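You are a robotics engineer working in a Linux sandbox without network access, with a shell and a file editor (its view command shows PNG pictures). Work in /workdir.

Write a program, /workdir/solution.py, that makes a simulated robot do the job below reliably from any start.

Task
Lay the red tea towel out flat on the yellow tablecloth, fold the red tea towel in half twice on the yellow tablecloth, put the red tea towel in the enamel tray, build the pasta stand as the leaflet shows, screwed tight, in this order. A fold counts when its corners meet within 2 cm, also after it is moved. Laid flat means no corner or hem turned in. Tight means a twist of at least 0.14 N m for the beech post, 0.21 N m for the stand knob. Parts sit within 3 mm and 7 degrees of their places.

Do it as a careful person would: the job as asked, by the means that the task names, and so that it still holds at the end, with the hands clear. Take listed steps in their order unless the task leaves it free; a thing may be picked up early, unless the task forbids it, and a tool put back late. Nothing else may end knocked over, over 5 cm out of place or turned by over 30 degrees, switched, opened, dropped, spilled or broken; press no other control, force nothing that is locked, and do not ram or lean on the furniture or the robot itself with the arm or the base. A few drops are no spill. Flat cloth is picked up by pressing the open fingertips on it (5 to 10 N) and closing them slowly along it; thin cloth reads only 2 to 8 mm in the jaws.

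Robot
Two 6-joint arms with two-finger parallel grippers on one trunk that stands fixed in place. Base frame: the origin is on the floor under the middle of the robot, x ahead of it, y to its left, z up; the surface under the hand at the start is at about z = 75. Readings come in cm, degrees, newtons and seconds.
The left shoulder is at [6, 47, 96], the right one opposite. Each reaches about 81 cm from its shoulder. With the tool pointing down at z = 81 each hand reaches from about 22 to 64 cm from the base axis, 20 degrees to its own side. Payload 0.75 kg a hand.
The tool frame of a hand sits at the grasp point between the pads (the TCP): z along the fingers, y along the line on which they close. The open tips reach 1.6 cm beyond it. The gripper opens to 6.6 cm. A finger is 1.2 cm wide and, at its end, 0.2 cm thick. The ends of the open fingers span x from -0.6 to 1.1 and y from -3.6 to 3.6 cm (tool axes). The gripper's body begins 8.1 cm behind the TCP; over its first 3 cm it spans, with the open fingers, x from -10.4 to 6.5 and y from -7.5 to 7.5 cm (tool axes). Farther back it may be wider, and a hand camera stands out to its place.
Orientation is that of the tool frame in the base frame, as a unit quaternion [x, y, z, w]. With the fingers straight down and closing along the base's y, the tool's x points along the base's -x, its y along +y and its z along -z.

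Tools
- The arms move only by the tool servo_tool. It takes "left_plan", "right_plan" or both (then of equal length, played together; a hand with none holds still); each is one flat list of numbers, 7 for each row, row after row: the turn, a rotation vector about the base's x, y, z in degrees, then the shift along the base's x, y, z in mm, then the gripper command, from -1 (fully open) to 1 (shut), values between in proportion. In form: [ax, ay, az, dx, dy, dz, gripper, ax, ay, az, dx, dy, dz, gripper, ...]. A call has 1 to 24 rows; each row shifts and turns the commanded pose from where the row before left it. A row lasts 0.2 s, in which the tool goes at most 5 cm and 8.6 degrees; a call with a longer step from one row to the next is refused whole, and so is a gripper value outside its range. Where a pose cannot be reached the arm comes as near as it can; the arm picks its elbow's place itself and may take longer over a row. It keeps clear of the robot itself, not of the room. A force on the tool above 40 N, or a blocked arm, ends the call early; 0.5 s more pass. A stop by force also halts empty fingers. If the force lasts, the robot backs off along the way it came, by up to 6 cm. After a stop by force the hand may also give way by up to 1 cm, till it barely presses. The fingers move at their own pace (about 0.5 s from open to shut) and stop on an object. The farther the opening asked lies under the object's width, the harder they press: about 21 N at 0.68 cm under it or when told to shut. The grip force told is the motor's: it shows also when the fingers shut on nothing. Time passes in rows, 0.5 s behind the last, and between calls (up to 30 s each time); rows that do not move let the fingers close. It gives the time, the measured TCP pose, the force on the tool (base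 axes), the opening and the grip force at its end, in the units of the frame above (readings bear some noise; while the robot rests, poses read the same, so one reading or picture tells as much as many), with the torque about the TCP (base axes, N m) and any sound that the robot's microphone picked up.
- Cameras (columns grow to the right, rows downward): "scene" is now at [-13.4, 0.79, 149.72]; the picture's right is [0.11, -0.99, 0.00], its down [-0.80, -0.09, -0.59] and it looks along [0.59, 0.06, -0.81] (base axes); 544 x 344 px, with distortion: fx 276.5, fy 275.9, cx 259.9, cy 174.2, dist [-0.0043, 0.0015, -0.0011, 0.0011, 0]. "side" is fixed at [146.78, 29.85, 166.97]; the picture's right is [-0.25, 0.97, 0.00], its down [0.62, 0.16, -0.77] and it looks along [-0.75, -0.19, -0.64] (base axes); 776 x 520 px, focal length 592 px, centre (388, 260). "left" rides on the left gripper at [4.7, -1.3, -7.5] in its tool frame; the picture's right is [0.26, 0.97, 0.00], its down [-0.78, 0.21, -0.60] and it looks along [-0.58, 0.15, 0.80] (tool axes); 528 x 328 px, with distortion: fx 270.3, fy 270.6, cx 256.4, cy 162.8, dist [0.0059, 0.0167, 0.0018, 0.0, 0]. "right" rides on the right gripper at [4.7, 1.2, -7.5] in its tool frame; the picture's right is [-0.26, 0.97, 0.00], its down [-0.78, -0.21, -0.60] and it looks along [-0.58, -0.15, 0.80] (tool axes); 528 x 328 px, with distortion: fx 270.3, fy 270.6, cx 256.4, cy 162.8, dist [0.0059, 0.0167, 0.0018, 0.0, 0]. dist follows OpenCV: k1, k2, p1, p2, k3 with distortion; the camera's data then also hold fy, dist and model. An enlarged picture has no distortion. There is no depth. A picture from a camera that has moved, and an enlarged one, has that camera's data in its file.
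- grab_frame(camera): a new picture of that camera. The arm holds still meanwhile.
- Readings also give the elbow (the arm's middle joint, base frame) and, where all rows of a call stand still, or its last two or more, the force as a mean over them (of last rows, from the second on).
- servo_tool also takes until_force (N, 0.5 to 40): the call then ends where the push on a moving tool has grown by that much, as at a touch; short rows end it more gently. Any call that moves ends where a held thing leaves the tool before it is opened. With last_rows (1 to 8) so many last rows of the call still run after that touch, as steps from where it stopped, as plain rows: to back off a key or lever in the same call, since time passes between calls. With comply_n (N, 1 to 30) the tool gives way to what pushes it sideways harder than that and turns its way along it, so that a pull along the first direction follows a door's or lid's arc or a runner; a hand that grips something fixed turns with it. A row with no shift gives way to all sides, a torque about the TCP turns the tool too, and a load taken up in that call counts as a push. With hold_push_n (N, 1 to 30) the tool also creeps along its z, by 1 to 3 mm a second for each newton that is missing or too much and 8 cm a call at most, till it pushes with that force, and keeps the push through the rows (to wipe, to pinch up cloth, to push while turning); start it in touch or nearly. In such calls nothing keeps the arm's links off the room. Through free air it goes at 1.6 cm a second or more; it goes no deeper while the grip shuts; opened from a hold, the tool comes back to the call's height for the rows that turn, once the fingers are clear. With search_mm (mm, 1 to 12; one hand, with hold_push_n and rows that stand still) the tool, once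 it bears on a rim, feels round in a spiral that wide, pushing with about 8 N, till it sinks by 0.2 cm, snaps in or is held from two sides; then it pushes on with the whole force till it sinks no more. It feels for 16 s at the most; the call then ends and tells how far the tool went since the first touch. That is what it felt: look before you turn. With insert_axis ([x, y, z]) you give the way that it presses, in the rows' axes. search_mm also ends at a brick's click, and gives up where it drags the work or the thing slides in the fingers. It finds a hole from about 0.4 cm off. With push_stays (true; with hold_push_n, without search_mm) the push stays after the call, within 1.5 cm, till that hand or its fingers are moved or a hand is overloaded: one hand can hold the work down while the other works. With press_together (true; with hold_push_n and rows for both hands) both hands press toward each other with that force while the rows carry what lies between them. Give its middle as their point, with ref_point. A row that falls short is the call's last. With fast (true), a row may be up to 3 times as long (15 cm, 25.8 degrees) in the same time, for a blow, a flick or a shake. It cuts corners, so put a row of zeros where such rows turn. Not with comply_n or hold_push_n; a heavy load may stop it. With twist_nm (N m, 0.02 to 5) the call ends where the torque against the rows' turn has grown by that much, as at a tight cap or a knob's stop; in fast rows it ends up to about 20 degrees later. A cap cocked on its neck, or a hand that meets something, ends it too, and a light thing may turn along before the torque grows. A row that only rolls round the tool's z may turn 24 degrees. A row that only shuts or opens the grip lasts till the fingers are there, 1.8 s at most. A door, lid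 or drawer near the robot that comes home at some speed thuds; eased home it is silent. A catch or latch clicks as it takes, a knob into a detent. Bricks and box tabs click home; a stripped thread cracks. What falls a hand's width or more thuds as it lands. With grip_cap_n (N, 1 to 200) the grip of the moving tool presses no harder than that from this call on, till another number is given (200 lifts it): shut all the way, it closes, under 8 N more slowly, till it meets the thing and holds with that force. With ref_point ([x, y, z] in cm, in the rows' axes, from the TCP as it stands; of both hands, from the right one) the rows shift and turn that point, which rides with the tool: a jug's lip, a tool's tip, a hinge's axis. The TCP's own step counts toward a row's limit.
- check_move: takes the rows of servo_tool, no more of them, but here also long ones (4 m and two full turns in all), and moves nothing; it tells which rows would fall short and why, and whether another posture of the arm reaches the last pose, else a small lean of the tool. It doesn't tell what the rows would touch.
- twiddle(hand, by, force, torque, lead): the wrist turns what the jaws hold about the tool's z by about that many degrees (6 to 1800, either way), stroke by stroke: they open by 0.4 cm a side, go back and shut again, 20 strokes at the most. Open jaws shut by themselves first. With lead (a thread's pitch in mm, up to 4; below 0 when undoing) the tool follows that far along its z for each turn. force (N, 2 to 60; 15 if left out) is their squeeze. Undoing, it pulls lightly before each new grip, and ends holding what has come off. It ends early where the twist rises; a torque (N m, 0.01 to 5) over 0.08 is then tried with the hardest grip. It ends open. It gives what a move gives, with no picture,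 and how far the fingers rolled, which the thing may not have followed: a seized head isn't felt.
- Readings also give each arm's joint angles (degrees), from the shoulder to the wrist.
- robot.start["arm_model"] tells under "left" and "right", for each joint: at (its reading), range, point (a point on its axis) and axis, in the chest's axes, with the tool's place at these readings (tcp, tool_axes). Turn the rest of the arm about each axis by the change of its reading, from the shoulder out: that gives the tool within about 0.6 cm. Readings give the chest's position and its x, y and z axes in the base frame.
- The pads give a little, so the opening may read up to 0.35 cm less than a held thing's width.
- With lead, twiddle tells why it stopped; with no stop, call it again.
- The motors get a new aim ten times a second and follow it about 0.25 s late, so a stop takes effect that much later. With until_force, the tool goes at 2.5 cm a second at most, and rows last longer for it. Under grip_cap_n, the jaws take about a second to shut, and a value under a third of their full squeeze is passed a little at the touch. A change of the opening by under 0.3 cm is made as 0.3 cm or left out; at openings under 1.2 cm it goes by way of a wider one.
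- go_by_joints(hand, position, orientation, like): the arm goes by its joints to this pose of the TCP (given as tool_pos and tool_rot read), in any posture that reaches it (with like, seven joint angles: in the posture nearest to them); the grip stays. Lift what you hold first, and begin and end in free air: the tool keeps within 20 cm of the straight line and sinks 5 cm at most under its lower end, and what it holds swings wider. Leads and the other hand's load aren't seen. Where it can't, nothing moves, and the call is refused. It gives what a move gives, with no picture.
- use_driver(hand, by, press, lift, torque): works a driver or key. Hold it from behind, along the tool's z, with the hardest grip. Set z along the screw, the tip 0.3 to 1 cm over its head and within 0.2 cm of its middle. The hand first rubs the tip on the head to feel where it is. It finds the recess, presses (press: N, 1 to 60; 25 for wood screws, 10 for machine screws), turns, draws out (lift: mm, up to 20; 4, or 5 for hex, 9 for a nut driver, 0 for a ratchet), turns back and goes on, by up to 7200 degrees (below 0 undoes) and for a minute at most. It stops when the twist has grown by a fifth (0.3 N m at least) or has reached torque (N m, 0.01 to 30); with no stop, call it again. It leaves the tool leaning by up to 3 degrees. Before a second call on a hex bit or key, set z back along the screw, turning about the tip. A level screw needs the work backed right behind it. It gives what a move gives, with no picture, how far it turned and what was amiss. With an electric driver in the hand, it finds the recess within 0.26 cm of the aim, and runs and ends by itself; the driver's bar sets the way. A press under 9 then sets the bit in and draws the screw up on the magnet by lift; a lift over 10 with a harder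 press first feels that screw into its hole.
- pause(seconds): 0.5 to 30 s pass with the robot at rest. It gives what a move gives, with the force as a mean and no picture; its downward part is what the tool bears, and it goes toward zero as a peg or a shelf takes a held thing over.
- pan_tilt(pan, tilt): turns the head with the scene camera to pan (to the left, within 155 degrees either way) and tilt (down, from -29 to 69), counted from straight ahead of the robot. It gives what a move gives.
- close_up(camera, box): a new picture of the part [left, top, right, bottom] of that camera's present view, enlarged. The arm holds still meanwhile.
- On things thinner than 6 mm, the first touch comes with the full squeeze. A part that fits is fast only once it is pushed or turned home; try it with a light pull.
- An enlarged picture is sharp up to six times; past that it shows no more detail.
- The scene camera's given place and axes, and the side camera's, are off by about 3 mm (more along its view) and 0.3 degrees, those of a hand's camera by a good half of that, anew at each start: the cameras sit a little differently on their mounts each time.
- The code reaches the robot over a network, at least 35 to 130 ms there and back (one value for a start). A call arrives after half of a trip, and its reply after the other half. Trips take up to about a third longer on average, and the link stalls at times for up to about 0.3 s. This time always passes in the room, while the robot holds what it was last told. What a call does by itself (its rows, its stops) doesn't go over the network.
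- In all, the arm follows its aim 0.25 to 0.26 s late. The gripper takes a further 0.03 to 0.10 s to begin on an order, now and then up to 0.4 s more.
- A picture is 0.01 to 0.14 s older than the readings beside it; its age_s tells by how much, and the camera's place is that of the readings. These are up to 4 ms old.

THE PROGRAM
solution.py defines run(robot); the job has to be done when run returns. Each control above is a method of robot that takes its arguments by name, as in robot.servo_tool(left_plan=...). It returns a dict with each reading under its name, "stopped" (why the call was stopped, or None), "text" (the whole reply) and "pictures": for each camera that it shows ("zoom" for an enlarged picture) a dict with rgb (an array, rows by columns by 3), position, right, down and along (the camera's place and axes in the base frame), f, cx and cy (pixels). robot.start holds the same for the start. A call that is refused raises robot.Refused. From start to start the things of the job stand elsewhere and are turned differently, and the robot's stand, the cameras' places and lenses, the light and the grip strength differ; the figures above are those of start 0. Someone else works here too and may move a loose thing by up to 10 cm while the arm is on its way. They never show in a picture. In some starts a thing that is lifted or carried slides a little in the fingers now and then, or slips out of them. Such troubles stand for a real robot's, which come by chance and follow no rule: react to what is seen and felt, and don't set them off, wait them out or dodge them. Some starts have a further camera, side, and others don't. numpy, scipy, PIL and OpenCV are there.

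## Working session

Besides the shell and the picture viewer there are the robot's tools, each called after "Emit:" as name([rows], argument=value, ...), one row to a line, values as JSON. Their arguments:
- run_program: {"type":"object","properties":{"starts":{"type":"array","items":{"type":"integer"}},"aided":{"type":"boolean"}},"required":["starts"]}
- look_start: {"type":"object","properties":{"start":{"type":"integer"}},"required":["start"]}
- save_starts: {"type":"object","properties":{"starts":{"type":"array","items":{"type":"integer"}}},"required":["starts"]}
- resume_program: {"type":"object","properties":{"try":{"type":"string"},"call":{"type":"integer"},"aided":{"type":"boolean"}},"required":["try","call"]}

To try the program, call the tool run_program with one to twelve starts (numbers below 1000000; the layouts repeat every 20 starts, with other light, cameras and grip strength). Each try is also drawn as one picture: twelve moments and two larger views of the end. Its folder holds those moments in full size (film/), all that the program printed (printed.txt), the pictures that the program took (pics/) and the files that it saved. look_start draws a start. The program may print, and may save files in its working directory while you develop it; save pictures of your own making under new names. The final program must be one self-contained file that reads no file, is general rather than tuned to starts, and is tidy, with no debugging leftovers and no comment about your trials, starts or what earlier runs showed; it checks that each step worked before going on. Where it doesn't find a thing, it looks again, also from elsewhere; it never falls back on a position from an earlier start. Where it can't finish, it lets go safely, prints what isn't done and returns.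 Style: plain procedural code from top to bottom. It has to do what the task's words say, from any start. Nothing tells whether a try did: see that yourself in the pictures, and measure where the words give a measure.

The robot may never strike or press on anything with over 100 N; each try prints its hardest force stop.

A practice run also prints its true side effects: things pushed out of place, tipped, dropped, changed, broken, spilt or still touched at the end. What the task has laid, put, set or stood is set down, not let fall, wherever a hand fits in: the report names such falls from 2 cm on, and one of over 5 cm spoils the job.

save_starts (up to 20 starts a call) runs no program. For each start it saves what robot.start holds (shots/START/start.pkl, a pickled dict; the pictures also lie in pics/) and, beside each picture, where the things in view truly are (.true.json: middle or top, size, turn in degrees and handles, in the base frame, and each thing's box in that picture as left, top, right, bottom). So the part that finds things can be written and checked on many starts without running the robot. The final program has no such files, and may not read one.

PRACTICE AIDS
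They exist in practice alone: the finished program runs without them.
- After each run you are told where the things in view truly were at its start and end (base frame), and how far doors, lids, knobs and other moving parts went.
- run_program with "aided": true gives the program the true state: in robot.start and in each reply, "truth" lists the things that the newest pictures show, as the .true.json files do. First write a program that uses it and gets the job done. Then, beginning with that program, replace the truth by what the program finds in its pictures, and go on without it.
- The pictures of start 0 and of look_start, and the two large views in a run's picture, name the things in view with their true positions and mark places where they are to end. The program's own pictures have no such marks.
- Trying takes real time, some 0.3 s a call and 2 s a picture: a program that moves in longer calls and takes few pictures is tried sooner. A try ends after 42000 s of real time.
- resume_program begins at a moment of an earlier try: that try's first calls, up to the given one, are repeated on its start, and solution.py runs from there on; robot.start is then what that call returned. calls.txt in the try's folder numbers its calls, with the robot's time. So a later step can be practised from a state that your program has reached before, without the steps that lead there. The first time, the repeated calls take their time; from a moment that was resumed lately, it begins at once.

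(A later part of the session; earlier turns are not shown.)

```bash
cd /workdir && cat src/towel.py
```

```text
# ---------------------------------------------------------------- handling the towel

FINGERTIP = vec(0.35, 0, TIP)
INSET = 1.6  # how far from its ends an edge is held
BITE = {1: 4.7, 2: 4.4}
LEAD = {1: 0.0, 2: 0.4}
SPARE = {1: vec(0.55, 1.15), 2: vec(0.15, 0.15)}
ASKEW = -6
DIAGONAL = 36.5  # the angle between the towel's length and its diagonal
PINNED = 5.2  # how far from its corners the folded towel is pressed to slide it
SQUEEZE = 10  # N; a harder grip snags the cloth


def fingertips(hand, point, height, yaw, tilt=None):
    """The tool pose with the fingertips at that height over point, closing across yaw; the fingers lean only as far as the reach asks.

    With a tilt, the hand is tipped away from the robot by that, or by as much as keeps it clear of the robot.
    """
    point = at_height(point, TABLE + height)
    out = bearing(point - shoulder(hand))
    toward = out + wrap(yaw - out, 180) * (height < 1 or tilt is not None)
    least = 3 * max(height - 38, 0) - 3 * max(21 - apart(point, shoulder(hand)), 0) * (1 < height < 15 and tilt is None)
    tipped = LEVEL if tilt is None else rot((0, np.clip(6 * (26.3 - point[0]), tilt, 32), 0))
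    for lean in range(32 if hand == "right" and height < 1 else int(least), 84, 2):
        R = tipped @ rot(lean * heading(toward - 90)) @ tool(yaw)
        if norm(point - R @ (FINGERTIP + 20 * UP) - shoulder(hand)) < REACH - np.clip(1.7 - height / 12, 1, 1.5):
            break
    return point - R @ FINGERTIP, R


def tips(hand):
    p, R = pose(hand)
    return p + R @ FINGERTIP


def yaw_of(hand):
    return bearing(pose(hand)[1][:, 1]) - 90


def on_table(x, y):
    """A place on the tablecloth, counted from the table's edge and from the board with the stand's parts."""
    return vec(S["edge"] + x, S["board"] + y, TABLE)


def approach(goals, opening):
    """Brings the hands to a little above their poses, and makes sure that the towel still lies as last seen."""
    travel({hand: (p - 0.7 * at_height(R[:, 2], 0) + 4 * UP, R) for hand, (p, R) in goals.items()}, TABLE + 8, opening=opening)
    need(not vacated(S["towel"]), "the towel has been moved")


def descend(goals):
    """Lowers the fingertips to their poses 0.7 cm over the towel; leaning fingers slide forward as they press, and stay back by that."""
    reach({hand: (p - 0.7 * at_height(R[:, 2], 0), R) for hand, (p, R) in goals.items()}, 0.4, 2.0)


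def hover(goals):
    approach(goals, 0)
    descend(goals)


def bear(plans, push, **options):
    """Plays rows, {hand: rows}, while the fingertips keep up a push on the cloth."""
    stopped = call("servo_tool", **{hand + "_plan": rows for hand, rows in plans.items()}, hold_push_n=push, insert_axis=[0, 0, -1], **options)["stopped"]
    hs('bear')
    for hand in plans:
        pushed(hand, -UP)
    return not stopped


def press(slopes, push):
    """Presses the open fingertips on the cloth, and turns each hand till its closing line has its slope, {hand: degrees}."""
    for k in range(4):
        lines = {hand: pose(hand)[1][:, 1] for hand in slopes}
        turns = {hand: turn_onto(y, unit(at_height(y, 0)) + np.radians(slopes[hand]) * UP) for hand, y in lines.items()}
        if k and all(norm(rotvec(turns[hand])) < 0.4 and S["force"][hand][2] > 0.7 * push for hand in slopes):
            break
        bear({hand: row((ORIGIN, LEVEL), (ORIGIN, turn), S["grip"][hand], 8 / max(norm(rotvec(turn)), 8)) + still([S["grip"][hand]] * (2 if k else 4))
              for hand, turn in turns.items()}, push, push_stays=True)


def close_along(drifts, push, gentle, lead):
    """Shuts the pressed fingers slowly, those of the gentle hands with less force; each hand goes along by its drift for each cm that they shut."""
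    for _ in range(3):
        start = max(S["opening"][hand] for hand in drifts)
        openings = [start, *np.arange(start - 0.55, 1.2, -0.55), 0]
        plans = {hand: [row((ORIGIN, LEVEL), ((a - max(b, 0.6) + 2 * lead * (a == start)) * drift, LEVEL), max(b, 1.25 * (hand in gentle)))
                        for a, b in zip(openings, openings[1:])] for hand, drift in drifts.items()}
        if bear({hand: sum(rows, []) + [0.0] * 6 + rows[-1][6:] for hand, rows in plans.items()}, push):
            break
    if gentle:
        bear({hand: still([0] * 3) for hand in gentle}, 1.5, grip_cap_n=SQUEEZE)
    S["grip"].update(dict.fromkeys(drifts, 0))


def unjam(hands, most=0.45):
    """Cloth that stands crosswise keeps the jaws from gripping; it falls in line when they open a little and shut again."""
    for _ in range(2):
        jammed = [hand for hand in hands if S["opening"][hand] > most + angle(pose(hand)[1][:, 2], -UP) / 120]
        if jammed:
            bear({hand: still([2.2, 0]) for hand in jammed}, 5)


def closing_along(way, point, hand):
    """The yaw at which a hand's jaws close along a way at that point."""
    return bearing(way) + (90 if angle(way, heading(bearing(point - shoulder(hand)) - 60)) < 130 else -90)


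def cloth_at(m, point):
    """The map of the towel round point; against the white tray only its red checks tell."""
    return m["checks" if point[2] > TABLE else "towel"]


def edge_off(hand, point, inward):
    """How much farther inward than point the hand's own camera shows the towel's edge."""
    shown = places(np.argwhere(cloth_at(table_map(look(hand), point[2] + 0.2), point))) - point
    along = (shown @ inward)[(abs(shown @ np.cross(UP, inward)) < 0.8) & (abs(shown @ inward) < 2.5)]
    off = np.percentile(along, 3) - 0.15 if len(along) > 25 else 0.0
    log('edge off', hand, off, len(along))
    return off * (abs(off) < 1.6)


def gather(edges, layers=1, gentle=(), bite=5.4, lead=0.0, exact=False):
    """Takes the cloth by its edge, {hand: (point, the way inward)}: one finger pins it that far in, and the other sweeps the edge up to that."""
    goals, slopes, gap = {}, {}, min(OPEN - bite, 1.3)
    for hand, (point, inward) in edges.items():
        goals[hand] = fingertips(hand, point + (bite - gap) / 2 * inward, 0.7, closing_along(inward, point, max(edges)))
        slopes[hand] = max(0.8 * layers - 0.3, 0) * np.sign(goals[hand][1][:, 1] @ inward)
    approach(goals, bite + gap)
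    descend({hand: (p + (exact and edge_off(hand, *edges[hand])) * edges[hand][1], R) for hand, (p, R) in goals.items()})
    press(slopes, 7)
    hs("pressed"); peek(layers == 2)
    close_along({hand: inward / 2 for hand, (_, inward) in edges.items()}, 7, gentle, lead)
    need(min(S["opening"][hand] for hand in edges) > 0.15, "a hand did not get hold of the towel")


def rub(points, yaw, tilt=None):
    """Takes the pressed fingertips to their points, {hand: point}."""
    goals = {hand: fingertips(hand, point, 0.7, yaw, tilt) for hand, point in points.items()}
    follow(lines({hand: [(p + (tips(hand)[2] - TABLE - 0.7) * UP, R)] for hand, (p, R) in goals.items()}, 0.9),
           rest=0, hold_push_n=4, insert_axis=[0, 0, -1], push_stays=True)
    for hand in points:
        pushed(hand, -UP)


def stroke(path, turn=0.0, within=0.7):
    """The left hand presses its shut fingertips on the towel and slides it along the path, turning with it."""
    yaws = bearing(path[0] - shoulder("left")) + turn * np.linspace(-0.5, 0.5, len(path))
    hover({"left": fingertips("left", path[0], 0.7, yaws[0])})
    bear({"left": still([0] * 5)}, 4, push_stays=True)
    for point, yaw in [*zip(path[1:], yaws[1:]), (path[-1], yaws[-1])]:
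        if apart(point, tips("left")) > within:
            rub({"left": point}, yaw)
            hs('stroked')
    rise(["left"], TABLE + 5, rest=0)


def let_go(*hands, width=5.0):
    S["grip"].update(dict.fromkeys(hands, width))
    call("servo_tool", **{hand + "_plan": still([width]) for hand in hands}, grip_cap_n=200)


def aside(*hands):
    """Takes hands just out of the scene camera's view of the towel."""
    spots = dict(left=(vec(25, 13, -3), tool(25)), right=(vec(20, 35, -3), tool(70)))
    goals = {hand: (shoulder(hand) + p, R) for hand, (p, R) in spots.items() if hand in hands and norm(shoulder(hand) + p - pose(hand)[0]) > 3}
    if goals:
        travel(goals, TABLE + 9, 4.7)


def let_down():
    """Sets down on the table what the hands may still hold of the towel, and takes them aside."""
    heights = {hand: tips(hand)[2] - TABLE for hand in HANDS if S["grip"][hand] == 0 and S["opening"][hand] > 0.08}
    if max(heights.values(), default=0) > 4.5:
        aside(*(hand for hand in HANDS if hand not in heights))
        by = (on_table(8, 11) - tips(max(heights))) * (max(heights.values()) > 12)
        carry({hand: [fingertips(hand, tips(hand) + by, h, yaw_of(hand)) for h in (height, 3)] for hand, height in heights.items()}, 3)
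    if heights:
        let_go(*heights)
    aside(*HANDS)


def see_table():
    return look("scene", box_corners((20, 68), (4, 62), (TABLE,)))


def vacated(outline):
    """Whether bare tablecloth now shows within the outline of a thing."""
    bare = table_map(see_table(), outline[0, 2])["bare"]
    within = cv2.erode(filled(cells(outline), bare).astype(np.uint8), disc(0.6))
    log('vacated', within[bare].sum() * CELL ** 2)
    return within[bare].sum() * CELL ** 2 > 12


def towel_in(pic):
    """The towel's outline, its corners counter-clockwise from the near right one, and how much is missing of their tips."""
    m = table_map(pic)
    outline = S["towel"] = places(largest(m["towel"]))
    need(len(outline) > 100, "the towel is not to be seen")
    corners = places(four_corners(cells(outline)))
    corners, cut = sharp_corners(outline, np.roll(corners, -np.argmin(corners[:, 0] + corners[:, 1]), 0))
    tw('seen', corners)
    return dict(map=m, outline=outline, corners=corners, cut=cut)


def see_towel():
    let_down()
    return towel_in(see_table())


def see_tray():
    let_down()
    tray = tray_in(see_table())
    if not tray:
        park()
        tray = tray_in(look("scene", box_corners((20, 75), (25, 76), (TABLE,))))
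    log('tray', tray)
    need(tray, "the tray is not to be seen")
    return tray


def area_in(outline):
    return cv2.contourArea(outline[:, :2].astype(np.float32))


def same_place(tray, other, within):
    return apart(tray[0], other[0]) < within and abs(wrap(tray[1] - other[1], 180)) < 5 * within


def move_tray(goal):
    """Slides the tray by its wall to the goal, turning it where it is farthest from the board, and notes where it first stood."""
    tray = see_tray()
    if not same_place(tray, goal, 2):
        middle, yaw = min(tray, goal, key=lambda at: at[0][1])
        clear = vec(middle[0], 0.3 * middle[1] + 0.7 * max(tray[0][1], goal[0][1]), TABLE), yaw
        steps = zip(*([*np.linspace(a, b, 5), *np.linspace(b, c, 5)[1:]] for a, b, c in zip(tray, clear, goal)))
        (p, R), *path = [(at_height(middle + heading(yaw + 90) * TRAY[1] / 2, TABLE + RIM + 0.3), tool(yaw)) for middle, yaw in steps]
        travel({"left": (p + 4 * UP, R)}, TABLE + 10, opening=3.4)
        need(not vacated(rectangle(tray[0] + RIM * UP, tray[1], TRAY)), "the tray has been moved")
        reach({"left": (p, R)}, step=1.5)
        S.setdefault("home", tray)
        grip("left", 0)
        carry({"left": path}, 1.2)
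        let_go("left", width=3)
        need(same_place(see_tray(), goal, 2), "the tray did not come along")


def both(steps, step=2.5, exact=False, tilt=None, **options):
    """Both hands carry the towel; each step gives the places of the right and the left fingertips."""
    paths = {hand: [fingertips(hand, pair[k], pair[k][2] - TABLE, bearing(pair[1] - pair[0]) + S["twist"][hand], tilt) for pair in steps]
             for k, hand in enumerate(("right", "left"))}
    need(carry(paths, step, **options), "the towel slipped from a hand")
    for _ in range(2 * exact):
        hs('  exact?')
        paths = {hand: path[-1:] for hand, path in paths.items() if norm(pose(hand)[0] - path[-1][0]) > 0.4}
        need(not paths or carry(paths, 1.0), "the towel slipped from a hand")


def both_tips():
    return np.array([tips("right"), tips("left")])


def raised(pair, x, height):
    """Two places on the table, moved ahead by x and lifted to height; either may differ between the two."""
    return np.c_[pair[:, 0] + x, pair[:, 1], np.zeros(2) + TABLE + height]


def take_edge(towel, inset):
    """Both hands gather the near edge and lift it; the left end may be rolled in, and is taken that far from its side."""
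    corners = towel["corners"]
    v = unit(corners[3] - corners[0])
    u = np.cross(v, UP)
    ahead, beside = (towel["outline"] - corners[0]) @ u, (towel["outline"] - corners[0]) @ v
    right = corners[0] + (INSET + beside[(abs(ahead - 5.4) < 1) & (beside < 4)].max(initial=0)) * v
    gather(dict(right=(right, u), left=(corners[3] - inset * v, u)), 1, HANDS)
    unjam(HANDS)
    hs('pinched')
    S["twist"] = {hand: wrap(yaw_of(hand) - bearing(tips("left") - tips("right"))) for hand in HANDS}
    held, back = both_tips(), min(both_tips()[:, 0].min() - S["edge"] - 0.5, 7)
    both([raised(held, -0.5, 1.5)], 1.2, rest=0)
    both([raised(held, -back / 2, 4.5), raised(held, -back, 6)], 1.2, True)


def level_pair(x, y, span):
    return np.array([on_table(x, y), on_table(x, y + span)])


def spread(most):
    """Moves the left hand away from the right one till both feel the pull of the edge between them; returns the span at which it is just taut."""
    way, felt, pull = unit(at_height(tips("left") - tips("right"), 0)), [], np.zeros(2)
    while apart(tips("left"), tips("right")) < most and (pull < (2, 1.2)).any():
        need(not shift("left", 1.0 * way)["stopped"] and min(S["opening"].values()) > 0.08, "the towel slipped from a hand")
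        felt.append(vec(S["force"]["right"] @ way, -S["force"]["left"] @ way))
        pull = felt[-1] - np.median(felt[:-1] or felt, 0)
        hs('spread')
    return apart(tips("left"), tips("right")) - max(pull.min(), 0) / 8 + 0.1


# ---------------------------------------------------------------- laying flat and folding

FLING = ((10, 0.8, 37.5), (20, 1.6, 37.5), (25, 2, 37.2), (25, 2, 34.5), (22, 2, 27), (18, 2, 20), (13, 2, 14), (9, 2, 9), (5, 1.5, 5.5), (1.5, 1.5, 4), (-2, 1.5, 3.8))
TURN = ((27.4, 28), (33.5, 25.3), (37.3, 21), (37.5, 16))


def is_flat(towel):
    short = np.tile(TOWEL, 2) - sides_of(towel["corners"])
    log('flat?', short, towel["cut"], area_in(towel["outline"]) / np.prod(TOWEL))
    return towel["cut"].max() < 1.3 and short.max() < 2.2 and area_in(towel["outline"]) > 0.9 * np.prod(TOWEL)


def lies_along(towel):
    """Whether the towel lies at about its full length, with a short edge toward the robot."""
    corners = towel["corners"]
    return (sides_of(corners) > (29.5, 0, 25, 11)).all() and abs(bearing(corners[1] - corners[0])) < 45


def tip_of(towel, way):
    """The point of the towel that lies farthest that way, and the way inward from it."""
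    outline = towel["outline"]
    tip = outline[np.argmax(outline @ way)]
    return tip, unit(outline[abs(np.linalg.norm(outline - tip, axis=1) - 5) < 1].mean(0) - tip)
< truncated lines 323-514 >
...:
    """How far the towel's near edge and its crease lie ahead of two places, or None."""
    m, v = table_map(see_table()), unit(pair[1] - pair[0])
    u, beside = np.cross(v, UP), np.arange(-2, apart(*pair) + 3, 0.3)
    found = []
    for ahead, beyond in ((np.arange(4, -7, -0.1), ~m["towel"]), (np.arange(8, 25, 0.1), m["bare"])):
        grid = cells(pair[0] + beside[:, None, None] * v + ahead[:, None] * u)[..., ::-1]
        towel, beyond = (sample(mask.astype(np.float32), grid) > 0.5 for mask in (m["towel"], beyond))
        rows, steps = np.nonzero(towel[:, :-18] & towel[:, 10:-8] & ~towel[:, 11:-7] & beyond[:, 14:-4] & beyond[:, 18:])
        if len(rows) < 12:
            return None
        line = least_squares(lambda c: np.polyval(c, beside[rows]) - ahead[steps + 10], (0, 0), loss="soft_l1", f_scale=0.2).x
        found.append(np.polyval(line, (0, apart(*pair))))
    return found


def swing(pair, length, radii, tilt):
    """Carries the held edge down an arc about the middle of the towel, whose near edge is at pair."""
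    u = np.cross(unit(pair[1] - pair[0]), UP)
    arc = [(length / 2 - radii * heading(a)[0], np.maximum((radii - 0.8) * heading(a)[1], 1.6)) for a in (85, 62, 40, 20, 0)]
    both([raised(pair + np.outer(along, u), 0, height) for along, height in arc], 1.2, True, tilt)


def swing_over(span, length, aside_by, tilt, spare, beyond=0.0):
    """Lays the held edge over the end that trails from it, anew with a wider or narrower swing till the crease is at half the length.

    A folded right side looks short enough while its crease still lies flat; one more swing, wider there by beyond, rolls that up.
    """
    near = near_corners()
    hs('drawn'); tw('drawn'); errs('drawn'); log('near', near[:, :2].ravel(), 'span', span)
    v = unit(near[1] - near[0])
    pair, u = near[1] - np.outer(2 * INSET + aside_by + vec(span, 0), v), np.cross(v, UP)
    radii, drawn, excess = length / 2 - 6.4 + 0.4 * spare, both_tips(), np.zeros(2)
    for _ in range(8):
        if excess.min() < -0.6:
            both([drawn], 1.2)
        swing(pair, length, radii, tilt)
        edge, crease = lower_half(pair) or (np.zeros(2), length / 2 - spare)
        pair = pair + np.outer(edge, u)
        excess = crease + spare - edge - length / 2
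        log('SWING', radii, 'edge', edge, 'excess', excess, 'along', (both_tips() - pair) @ u)
        excess = 0.85 * excess + 0.15 * excess[::-1]
        radii = np.clip(length / 2 - (both_tips() - pair) @ u + np.minimum(excess, np.maximum(0.6, excess - 0.6)), length / 2 - 7.5, length / 2 - 2)
        if (abs(excess) < (0.55, 0.5)).all():
            break
    if beyond and excess[0] > -0.2:
        swing(pair, length, radii + vec(beyond, -0.25), tilt)
    hs('low'); tw('low')
    let_go(*HANDS, width=3.2)


def brush_off():
    """Takes the open hands away toward the robot, which tips over what stands up between their fingers."""
    carry({hand: [fingertips(hand, tips(hand) - back * heading(0), height, yaw_of(hand), 9) for back, height in ((0.5, 2.8), (4.5, 3.8))] for hand in HANDS}, 1.2, rest=0)


def turn_out_hem(back):
    """The edge that was held lies rolled up; it unrolls when both hands slide the folded towel out over the table's edge and back."""
    for _ in range(4):
        towel = see_towel()
        errs('released'); checkpoint('released')
        corners, sides = towel["corners"], sides_at(towel, 3.5)
        pair = sides + np.outer((2.3, -0.13 * apart(*sides)), unit(sides[1] - sides[0]))
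        if apart(pair[0], shoulder("right")) < REACH + 10.8:
            break
        stroke(inside_corner(corners, 0) + np.array([ORIGIN, on_table(0.8, 1.2) - corners[0]]))
    hover({hand: fingertips(hand, point, 0.7, 90) for hand, point in zip(("right", "left"), pair)})
    bear({hand: still([0] * 5) for hand in HANDS}, 4, push_stays=True)
    errs('pressed')
    while posture("right", *fingertips("right", on_table(back + 0.5, 3.8), 0.4, 90, 0)) is None and back > 10:
        back -= 0.5
    for x in (1.3, back):
        rub(dict(zip(("right", "left"), level_pair(x, 3.8, apart(*pair) + 0.7))), 90, 0)
        hs('slid'); tw('slid')
    rise(HANDS, TABLE + 5, rest=0)


def measured(*size, within=2.5):
    """The corners of the towel, which has to have that length and width; it is drawn up first if it hangs over the table's edge."""
    corners = see_towel()["corners"]
    if corners[::3, 0].min() < S["edge"] + 0.3 and sides_of(corners)[::2].min() < size[0] - 2:
        draw_up(size[0])
        corners = see_towel()["corners"]
    log('sides', sides_of(corners)); errs('now')
    need(abs(sides_of(corners) - np.tile(size, 2)).max() < within, "the towel does not lie evenly")
    return corners


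def fold_once():
    """Lays the towel's far half over its near one."""
    length, width = TOWEL
    measured(length, width)
    swing_over(take_far_edge(push_out(length), length, 1) - 0.4, length, 0.3, -20, SPARE[1])


def fold_again():
    """Folds the doubled towel in half; the outer layer has the longer way round the crease."""
    length, width = TOWEL[1], TOWEL[0] / 2
    measured(length, width, within=3)
    swing_over(take_far_edge(push_out(length), length, 2), length, 0.35, 9, SPARE[2], 0.75)
    brush_off()


def turn_round():
    """Drags the once folded towel round by the left end of its crease, till its right side faces the robot."""
    corners = measured(TOWEL[0] / 2, TOWEL[1], within=4.5)
    stroke([inside_corner(corners, 2), *(on_table(*at) for at in TURN)], -60)


def pat(corner, inward):
    """Wipes open and presses down a corner that a grip has left curled up."""
    yaw, top = bearing(corner - shoulder("left")), corner[2] - TABLE
    travel({"left": fingertips("left", corner + 4.5 * inward, top + 3, yaw, 0)}, TABLE + 8, opening=0, rest=0)
    for way in (((4.5, 0.7), (2.5, 0.3)), ((2.3, 1.0), (1.4, 0.3))):
        carry({"left": [fingertips("left", corner + at * inward, top + height, yaw, 0) for at, height in way]}, 1.0, 0)
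        bear({"left": still([0] * 3)}, 3)
        hs('pat')
    rise(["left"], TABLE + 5, rest=0)
    errs('PATTED')


def from_above(point, yaw):
    """A picture of the left hand's camera from straight over point, looking on toward yaw."""
    R = tool(yaw, -22)
    travel({"left": (drawn_in("left", point + 30 * UP - R @ S["mount"]["left"]["eye"], R, 2), R)}, TABLE + 8, opening=OPEN, rest=3)
    return look("left")


def see_layers(corner, inward, beside, fold):
    """Looks at a corner of the folded towel; returns the corner, how far the top layer ends short of it, and how much more than half the length lies under that."""
    half, yaw = TOWEL[fold - 1] / 2, closing_along(inward, corner, "left")
    m = table_map(from_above(corner + 2 * beside + (half - 5) * inward - 7 * heading(yaw), yaw), corner[2] + 0.3)
    outline = places(largest(cloth_at(m, corner)), corner[2])
    edge = edge_at(outline, edge_at(outline, corner + 3.5 * inward, beside) + 3 * beside, inward)
    over = apart(edge, edge_at(outline, edge, -inward)) - half
    least = max(over - 0.5, -0.6)
    short = (np.angle(stripes_at(m, edge, inward, 4.2) / S["stripes"][fold]) / (2 * np.pi) * STRIPE - least) % STRIPE + least
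    return edge - 3 * beside, short, over


def jog(edge, way, short):
    """One finger pins what shows beyond the top layer at that point of the edge, and the other draws the top layer up to it."""
    inset, wide, slope = max(0.25, short - 1.6), 5.0, 5
    by = min(short - inset + 0.7, 2.3)
    R = rot(slope * np.cross(way, UP)) @ tool(closing_along(way, edge, "left"))
    p = edge + (inset + wide / 2 + 0.15) * way - R @ FINGERTIP
    travel({"left": (p - 1.5 * way + 4.5 * UP, R)}, TABLE + 8, opening=wide)
    p = p + edge_off("left", edge, way) * way
    for height in (2.5, 0.6):
        reach({"left": (p + height * UP, R)}, 0.3, 1.5)
    hs('down')
    press({"left": slope * np.sign(R[:, 1] @ way)}, 6)
    hs('pressed'); peek(True)
    S["grip"]["left"] = wide - by
    bear({"left": sum((row((ORIGIN, LEVEL), (-by / 8 * way, LEVEL), wide - by * k / 4) for k in range(1, 5)), [])}, 6)
    peek(True)
    shift("left", 2.5 * UP + 0.6 * way, rest=0)


def even_up(k, crease, fold, floor=0.0):
    """Makes the layers meet at the towel's corner k, which lies across that fold from the corner crease; tells whether they do."""
    corners = see_towel()["corners"] + floor * UP
    beside = unit(corners[crease - 2] - corners[k])
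    inward = np.cross(beside, UP) * np.sign(np.cross(beside, UP) @ (corners[crease] - corners[k]))
    corner, short, over = see_layers(corners[k], inward, beside, fold)
    for _ in range(2):
        if short > 1.15 - 0.3 * fold:
            jog(corner + 4 * beside, unit(inward - 0.4 * (fold - 1) * beside), short)
            errs('JOGGED')
        pat(corner + 0.4 * inward + 0.4 * fold * UP, unit(inward + beside))
        corner, short, over = see_layers(corner, inward, beside, fold)
        if short < 0.9:
            break
    return short < 1.3 + 2 * floor + S["leeway"] and over < 0.7 + S["leeway"] / 2


def see_packet():
    """The corners of the twice folded towel."""
    towel = see_towel()
    size = np.sort(cv2.minAreaRect(towel["outline"][:, :2].astype(np.float32))[1])
    log('packet', size); errs('now')
    need(abs(size - np.sort(TOWEL) / 2 - 0.5).max() < 3, "the towel is not folded evenly")
    return towel["corners"]


def slide_to_side():
    """Slides the folded towel to the table's left side till its four corners stand out over it; returns where to take them, and how it is turned."""
    for _ in range(4):
        m = table_map(from_above(on_table(-2, 48.5) + 6 * UP, 20), TABLE)
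        side = S.setdefault("side", step_in(m, m["tints"][1], 1, (on_table(3, 55), (S["edge"] + 18, AREA[1][1] - 1, TABLE))))
        x, y, _ = places(np.dstack(np.indices(m["towel"].shape))).transpose(2, 0, 1)
        within = (x > S["edge"] + 1) & (y < side - 1.5)
        if (m["towel"] & within).sum() * CELL ** 2 < 150:
            m = see_towel()["map"]
        outline = largest(m["towel"] & within)
        need(len(outline) > 100, "the towel is not to be seen")
        S["towel"], (tip, yaw) = places(outline), open_corner(m, filled(outline, within))
        start, end = tip - PINNED * heading(yaw + DIAGONAL), vec(S["edge"] + 8.8, side - 1.4, TABLE)
        log('overhang', side, 'tip', tip, 'yaw', yaw, end - start); tw('seen')
        if start[1] > end[1] - 2.5:
            return vec(tip[0] + 0.8, side + 0.7, TABLE - 0.8), yaw
        stroke(np.linspace(start, end, 3), np.clip(68 - yaw, -apart(start, end), apart(start, end)), 1.5)
    raise Failed("the towel's corners do not stand out over the table's side")


def take_stack(point):
    """The left hand takes the four corners by their faces, one finger under them, and lifts the towel till it hangs from them."""
    for yaw in range(20, 70, 2):
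        R = rot(-75 * heading(yaw)) @ tool(yaw)
        if posture("left", point + vec(0, 1.2, -1.2) - R @ FINGERTIP, R) is not None:
            break
    rolled, before = R @ rot(-14 * UP), vec(-6, 1.5, 0)
    travel({"left": (point + before - rolled @ FINGERTIP, rolled)}, TABLE + 16, opening=OPEN)
    log('yaw', yaw); hs('before'); peek(True); tw('before')
    reach({"left": (point - rolled @ FINGERTIP, rolled)}, 0.3, 1.2)
    hs('round'); peek(True); tw('round')
    grip("left", 0, grip_cap_n=SQUEEZE)
    if grip("left", 0) < 0.15:
        let_go("left", width=OPEN)
        shift("left", before)
        raise Failed("the hand did not get hold of the towel's corners")
    hs('clamped'); peek(True); errs('CLAMPED')
    path = [(point + vec(0, -back, up), rot(dip * heading(10)) @ R) for back, up, dip in ((0, 3, 10), (2, 9, 48), (7, 25, 48))]
    need(carry({"left": [(p - R @ FINGERTIP, R) for p, R in path]}, 1.5), "the towel slipped from the hand")
    hs('hangs'); errs('HANGS'); tw('hangs')


def lay_in_tray():
    """Lifts the folded towel by its corners and lays it down trailing along the tray's diagonal."""
    tray = see_tray()
    point, turned = slide_to_side()
    take_stack(point)
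    middle, yaw = tray_in(see_table()) or tray
    log('tray', middle, yaw)
    held, R, back = tips("left"), pose("left")[1], -heading(yaw + DIAGONAL)
    start, end = at_height(middle + 13.5 * back, held[2]), middle - 7.2 * back + (0.8 + angle(R[:, 2], -UP) / 20) * UP
    R = rot(min(yaw - turned - 2, 42) * UP) @ R
    for way in ([start], [at_height(start, TABLE + 21.5), (start + end) / 2 - 1.5 * UP], [end]):
        need(carry({"left": [(p - R @ FINGERTIP, R) for p in way]}, 1.2, rest=3), "the towel slipped from the hand")
        hs('carried'); errs('CARRIED'); tw('carried')
    let_go("left", width=2.4)
    shift("left", -5 * R[:, 2], step=1.0)
    sz('in', middle, 13); errs('IN'); tw('in')


def in_tray():
    middle, yaw = see_tray()
    outline = places(largest(table_map(see_table(), TABLE + 1)["checks"]))
    log('in tray', abs((outline - middle) @ rot(yaw * UP)).max(0))
    return len(outline) and (abs((outline - middle) @ rot(yaw * UP))[:, :2] < vec(*TRAY) / 2 + 1.8).all()


def fold_and_stow():
    """Slides the tray aside to make room for the towel's steps, and back after them."""
    S["leeway"] = S.get("leeway", -0.1) + 0.1
    attempt(move_tray, (on_table(31.5, TOWEL[1] + 10.5 + TRAY[0] / 2), 90))
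    attempt(lay_flat, tries=10)
    attempt(fold_once)
    attempt(turn_out_hem, 14.5)
    checkpoint('fold1')
    attempt(turn_round)
    checkpoint('turned')
    need(attempt(even_up, 3, 0, 1) and attempt(even_up, 2, 1, 1), "the corners do not meet after the first fold")
    checkpoint('even1')
    attempt(fold_again)
    attempt(turn_out_hem, 16.5)
    checkpoint('fold2')
    see_packet()
    need(attempt(even_up, 3, 2, 2), "the corners do not meet after the second fold")
    checkpoint('even2')
    attempt(lay_in_tray)
    checkpoint('in')
    need(in_tray(), "the towel is not in the tray")
    attempt(move_tray, S["home"])
    need(attempt(even_up, 2, 1, 2, 0.4) and in_tray(), "the corners do not meet in the tray")


def make_room():
    """Finds the free part of the tablecloth; if the right hand could not work there, pushes the board with the stand's parts a little aside."""
    see_towel()
    S["edge"], S["board"] = free_area(table_map(see_table(), TABLE))
    log('edge', S["edge"], S["board"])
    first, goal = S["board"], max(S["board"] - 3.9, shoulder("right")[1] + 59)
    for _ in range(3 * (first > goal + 1.5)):
        if S["board"] > goal + 0.7:
            stroke([on_table(22, 2.2), on_table(22, goal - S["board"] + 0.4)])
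            let_down()
            S["board"] = free_area(table_map(see_table(), TABLE))[1]
            log('board', S["board"])
    if S["board"] != first:
        survey()


def tidy_towel():
    attempt(make_room)
    try:
        attempt(fold_and_stow, tries=6)
    finally:
        if "home" in S:
            attempt(move_tray, S["home"])
    checkpoint('towel'); errs('END')
```

```bash
cd /workdir && sed -n 322,516p src/towel.py
```

```text
    return tip, unit(outline[abs(np.linalg.norm(outline - tip, axis=1) - 5) < 1].mean(0) - tip)


def draw_out(by):
    """Lifts the towel by what the left hand holds and lays it down trailing, that far off its usual place; returns the tip that hung lowest."""
    held, yaw, start = tips("left"), yaw_of("left"), on_table(-1, 1) + by
    up = [(held, 3, yaw), (0.8 * held + 0.2 * start, 25, yaw), (0.4 * held + 0.6 * start, 46, 90), (start, 46, 90)]
    for way in (up, [(start + run * heading(24), 46 - 0.9 * run, 100) for run in (23, 47)]):
        need(carry({"left": [fingertips("left", *at) for at in way]}, rest=4), "the towel slipped from the hand")
    hs('rope'); tw('rope')
    return tip_of(towel_in(see_table()), heading(205))


def take_diagonal(towel):
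    """Gets two opposite corners out of a heap, beginning with its top layer: what hangs lowest is a corner, and from a corner the opposite one."""
    (tip, inward), by, goal = tip_of(towel, heading(145)), ORIGIN, on_table(4, 2.5)
    gather(dict(left=(tip + 4 * inward, inward)), 0, HANDS, 3.2)
    for k in range(6):
        tip, inward = draw_out(by)
        log('ROPE', apart(tip, tips("left")), tip - goal)
        if apart(tip, tips("left")) < 35 + 4 * (S["opening"]["left"] > 0.45):
            gather(dict(left=tip_of(see_towel(), heading(205 + 25 * (-1) ** k))), 1, HANDS, 3.6)
            by = ORIGIN
        elif apart(tip, goal) > 3:
            by = by + goal - tip
        else:
            return gather(dict(right=(tip, heading(np.clip(bearing(inward), -10, 12)))), 1, HANDS)
    raise Failed("no corner of the towel came free")


def take_corners(towel):
    """Draws the towel up over the table's edge by its diagonal, which lays out its other corners, and takes the one next to the right hand's."""
    take_diagonal(towel)
    hs('pinched')
    S["twist"] = dict.fromkeys(HANDS, 0)
    ways = dict(right=((tips("right"), 4), (on_table(6, 4), 26), (on_table(4.5, 2.5), 31)), left=((on_table(41, 14), 8), (on_table(36, 20), 26), (on_table(24, 34), 31)))
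    need(carry({hand: [fingertips(hand, *at, 95) for at in way] for hand, way in ways.items()}), "the towel slipped from a hand")
    both([raised(level_pair(4.5, 2.5, 39), 0, 31)], rest=5)
    sv('diag')
    both([raised(level_pair(4.5, 2.5, span), x, height) for span, x, height in ((39, -6.5, 31), (39, -6.5, 21), (39, 0, 13), (39, 9, 9), (33, 17, 6))], 1.8)
    let_go("left")
    aside("left")
    gather(dict(left=tip_of(towel_in(see_table()), heading(215))), 1, HANDS, 3.6)
    hs('pinched')
    need(carry({"left": [fingertips("left", tips("left") + vec(4, 3, 0), 8, 100)]}), "the towel slipped from the hand")


def fling_out():
    """Hangs the towel by the edge that the hands hold and swings it out onto the tablecloth, so that this edge falls over the table's."""
    pair = level_pair(3.7, 3, min(apart(*both_tips()) - 0.5, 19))
    both([raised(pair, 8, 14), raised(pair, 8, 28), raised(pair, 0, 37.5)], 3.5)
    pair[1] = pair[0] + vec(-1, spread(TOWEL[1] - 3.5), 0)
    both([raised(pair, 0, 37.5)], 1.5)
    call("pause", seconds=1.0)
    hs('hang'); tw('hang', None, 0)
    both([raised(pair + vec(0, y, 0), x, height) for x, y, height in FLING], 14.5, fast=True)
    let_go(*HANDS)
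    attempt(draw_up, TOWEL[0])


def draw_on(corners, by):
    """Draws the towel away from the robot by the middle of its far edge."""
    start = corners[1:3].mean(0) - 1.5 * np.cross(unit(corners[2] - corners[1]), UP)
    stroke([start, start + np.clip(by, 2, 12) * heading(0)])


def draw_up(length):
    """Draws the towel's near edge up over the table's edge, which turns out hems and corners."""
    corners = see_towel()["corners"]
    draw_on(corners, S["edge"] + 2.5 + length * unit(corners[2] - corners[1])[1] - corners[1:3, 0].min())


def inside_corner(corners, k):
    return corners[k] + 2 * (unit(corners[k - 1] - corners[k]) + unit(corners[k - 3] - corners[k]))


def bring_near():
    """Slides the towel till both hands can take its near edge, and returns what is seen of it then."""
    goal = on_table(3.2, 2.6)
    for _ in range(5):
        towel = see_towel()
        corners = towel["corners"]
        if corners[::3, 0].min() < goal[0] - 1.9:
            draw_on(corners, goal[0] + 1 - corners[::3, 0].min())
        elif apart(corners[0], shoulder("right")) > apart(goal, shoulder("right")) + 1.5 or corners[0, 1] < goal[1] - 1.6:
            leading = 3 * (bearing(goal - corners[0]) % 360 < 150)
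            stroke(inside_corner(corners, leading) + np.array([ORIGIN, goal - corners[0]]), -np.clip(bearing(corners[1] - corners[0]), -35, 35))
        else:
            return towel
    raise Failed("the towel is not where both hands reach it")


def lay_flat():
    """Shakes the towel out by its near edge; if that is not free, or four such shakes have not helped, by two corners."""
    towel = see_towel()
    if not (lies_along(towel) and is_flat(towel)):
        S["shakes"] = (S.get("shakes", 0) + 1) % 5 * lies_along(towel)
        if S["shakes"]:
            take_edge(bring_near(), 4.2 if S["shakes"] == 3 else 2.2)
        else:
            take_corners(towel)
        fling_out()
        towel = see_towel()
        for k in np.flatnonzero((abs(towel["cut"] - 1.4) < 0.6) & lies_along(towel)):
            pat(towel["corners"][k], unit(inside_corner(towel["corners"], k) - towel["corners"][k]))
            towel = see_towel()
        need(lies_along(towel) and is_flat(towel), "the towel does not lie flat")
    S["shakes"], S["stripes"] = 0, {fold: stripes_along(towel, fold) for fold in (1, 2)}
    checkpoint('flat')


def slide(corners, goal, turn):
    """Strokes the towel till its far right corner is at goal; the fingers press where that also turns it by about that much."""
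    middle, best = corners.mean(0), (np.inf, None)
    inner = np.array([inside_corner(corners, k) for k in range(4)])
    for start in np.linspace(np.linspace(inner[0], inner[1], 17), np.linspace(inner[3], inner[2], 17), 25).reshape(-1, 3):
        end, arm = goal + rot(turn * UP) @ (start - corners[1]), start - middle
        off = np.radians(wrap(bearing(end - start) - bearing(arm)))
        turned = off - 2 * np.arctan(np.tan(off / 2) * np.exp(-norm(end - start) * norm(arm) / (norm(arm) ** 2 + (0.29 * apart(*corners[::2])) ** 2)))
        ahead = ((corners - start) @ unit(end - start)).max()
        cost = abs(np.degrees(turned) - turn) + 0.7 * max(ahead - 12, 0) + 0.05 * ahead + max(apart(start, shoulder("left")) - 55, 0)
        if end[0] > S["edge"] + 2.2 and cost < best[0]:
            best = cost, [start, end]
    log("slide", turn, best[0], *np.ravel(best[1] or [])[[0, 1, 3, 4]])
    need(best[1], "the towel cannot be slid into place")
    stroke(best[1], np.clip(turn, -35, 35))


def push_out(length):
    """Slides the towel out over the table's edge, a little askew, till the right hand reaches its far edge; returns what is seen of it then."""
    for k in range(8):
        towel = see_towel()
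        corners = towel["corners"]
        yaw = bearing(corners[2] - corners[1]) - 90
        centre = shoulder("right") + 2.3 * heading(yaw) + 11 * heading(yaw + 90)
        goal = on_table(0, 0.9)
        goal[0] = min(centre[0] + np.sqrt(max((REACH - 2.3) ** 2 - (goal[1] - centre[1]) ** 2, 0)), S["edge"] + 0.7 * length)
        lying = (goal[0] - S["edge"] + (corners[2, 0] - corners[1, 0]) / 2) / heading(yaw)[0]
        log('out', yaw, goal, lying / length, apart(corners[1], centre))
        if abs(yaw + 3) > 9 or corners[1, 0] > goal[0] + (17 if lying > (0.465 - 0.008 * k) * length else 5):
            slide(corners, on_table(np.clip(corners[1, 0] - S["edge"] - 11, 0.78 * length, length + 2), 0.9), ASKEW - yaw)
        elif corners[1, 0] > goal[0] + 5:
            slide(corners, goal - vec(0.3, 0.3, 0), np.clip(ASKEW - yaw, -4, 0))
        elif apart(corners[1], centre) > REACH - 1.3 or corners[1, 1] < S["board"] - 0.7:
            stroke(inside_corner(corners, 1) + np.outer((0, apart(goal, corners[1]) + 0.5), unit(goal - corners[1])))
        else:
            return towel
    raise Failed("the towel is not where both hands reach it")


def sides_at(towel, back):
    """Where the towel's right and left side are, that far from its far edge."""
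    corners, outline = towel["corners"], towel["outline"]
    v = unit(corners[2] - corners[1])
    across = outline[abs((outline - corners[1]) @ np.cross(UP, v) - back) < 1]
    right = (across - corners[1:3].mean(0)) @ v < 0
    need(right.any() and not right.all(), "the towel's sides are not to be seen")
    return np.array([across[right].mean(0), across[~right].mean(0)])


def take_far_edge(towel, length, layers):
    """Both hands gather the far edge at its ends and draw the near end up onto the table by it; returns the span between them."""
    corners = towel["corners"]
    v = unit(corners[2] - corners[1])
    inward = np.cross(UP, v)
    pair = corners[1] + np.outer((sides_at(towel, 3) - corners[1]) @ v + vec(INSET, -2 * INSET), v)
    pair = np.array([edge_at(towel["outline"], point, inward) - 0.1 * inward for point in pair])
    log('planned', pair[:, :2].ravel())
    gather(dict(right=(pair[0], inward), left=(pair[1], inward)), layers, bite=BITE[layers], lead=LEAD[layers], exact=True)
    hs('shut'); peek(layers == 2)
    if layers == 1:
        unjam(HANDS)
    else:
        unjam(["left"], 0.95)
        follow(lines({hand: [(pose(hand)[0] + 0.5 * UP, pose(hand)[1])] for hand in HANDS}, 0.13))
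        hs('bear'); peek(True)
    hs('pinched'); tw('pinched'); log('lean', angle(pose('right')[1][:, 2], -UP))
    S["twist"] = dict.fromkeys(HANDS, 0)
    span = min(apart(*pair), (tips("left") - tips("right")) @ v + 0.3)
    pair = level_pair(0, INSET + 1.2, span)
    both([raised(both_tips(), 0.5, 1.5), raised(both_tips(), 2, 5), raised(pair, 0.85 * length - 1.8, 0.2 * length + 5.4)], 1.2, True)
    both([raised(pair, length / 2 + 6, 0.32 * length)], 1.2)
    S['span'] = span; checkpoint('drawn%d' % layers)
    return span


def near_corners():
    """The corners of the end that trails from the hands."""
    outline = towel_in(see_table())["outline"]
    return np.array([outline[outline @ way < (outline @ way).min() + 0.15].mean(0) - 0.2 * way for way in (heading(40), heading(-45))])


def lower_half(pair):
    """How far the towel's near edge and its crease lie ahead of two places, or None."""
    m, v = table_map(see_table()), unit(pair[1] - pair[0])
```

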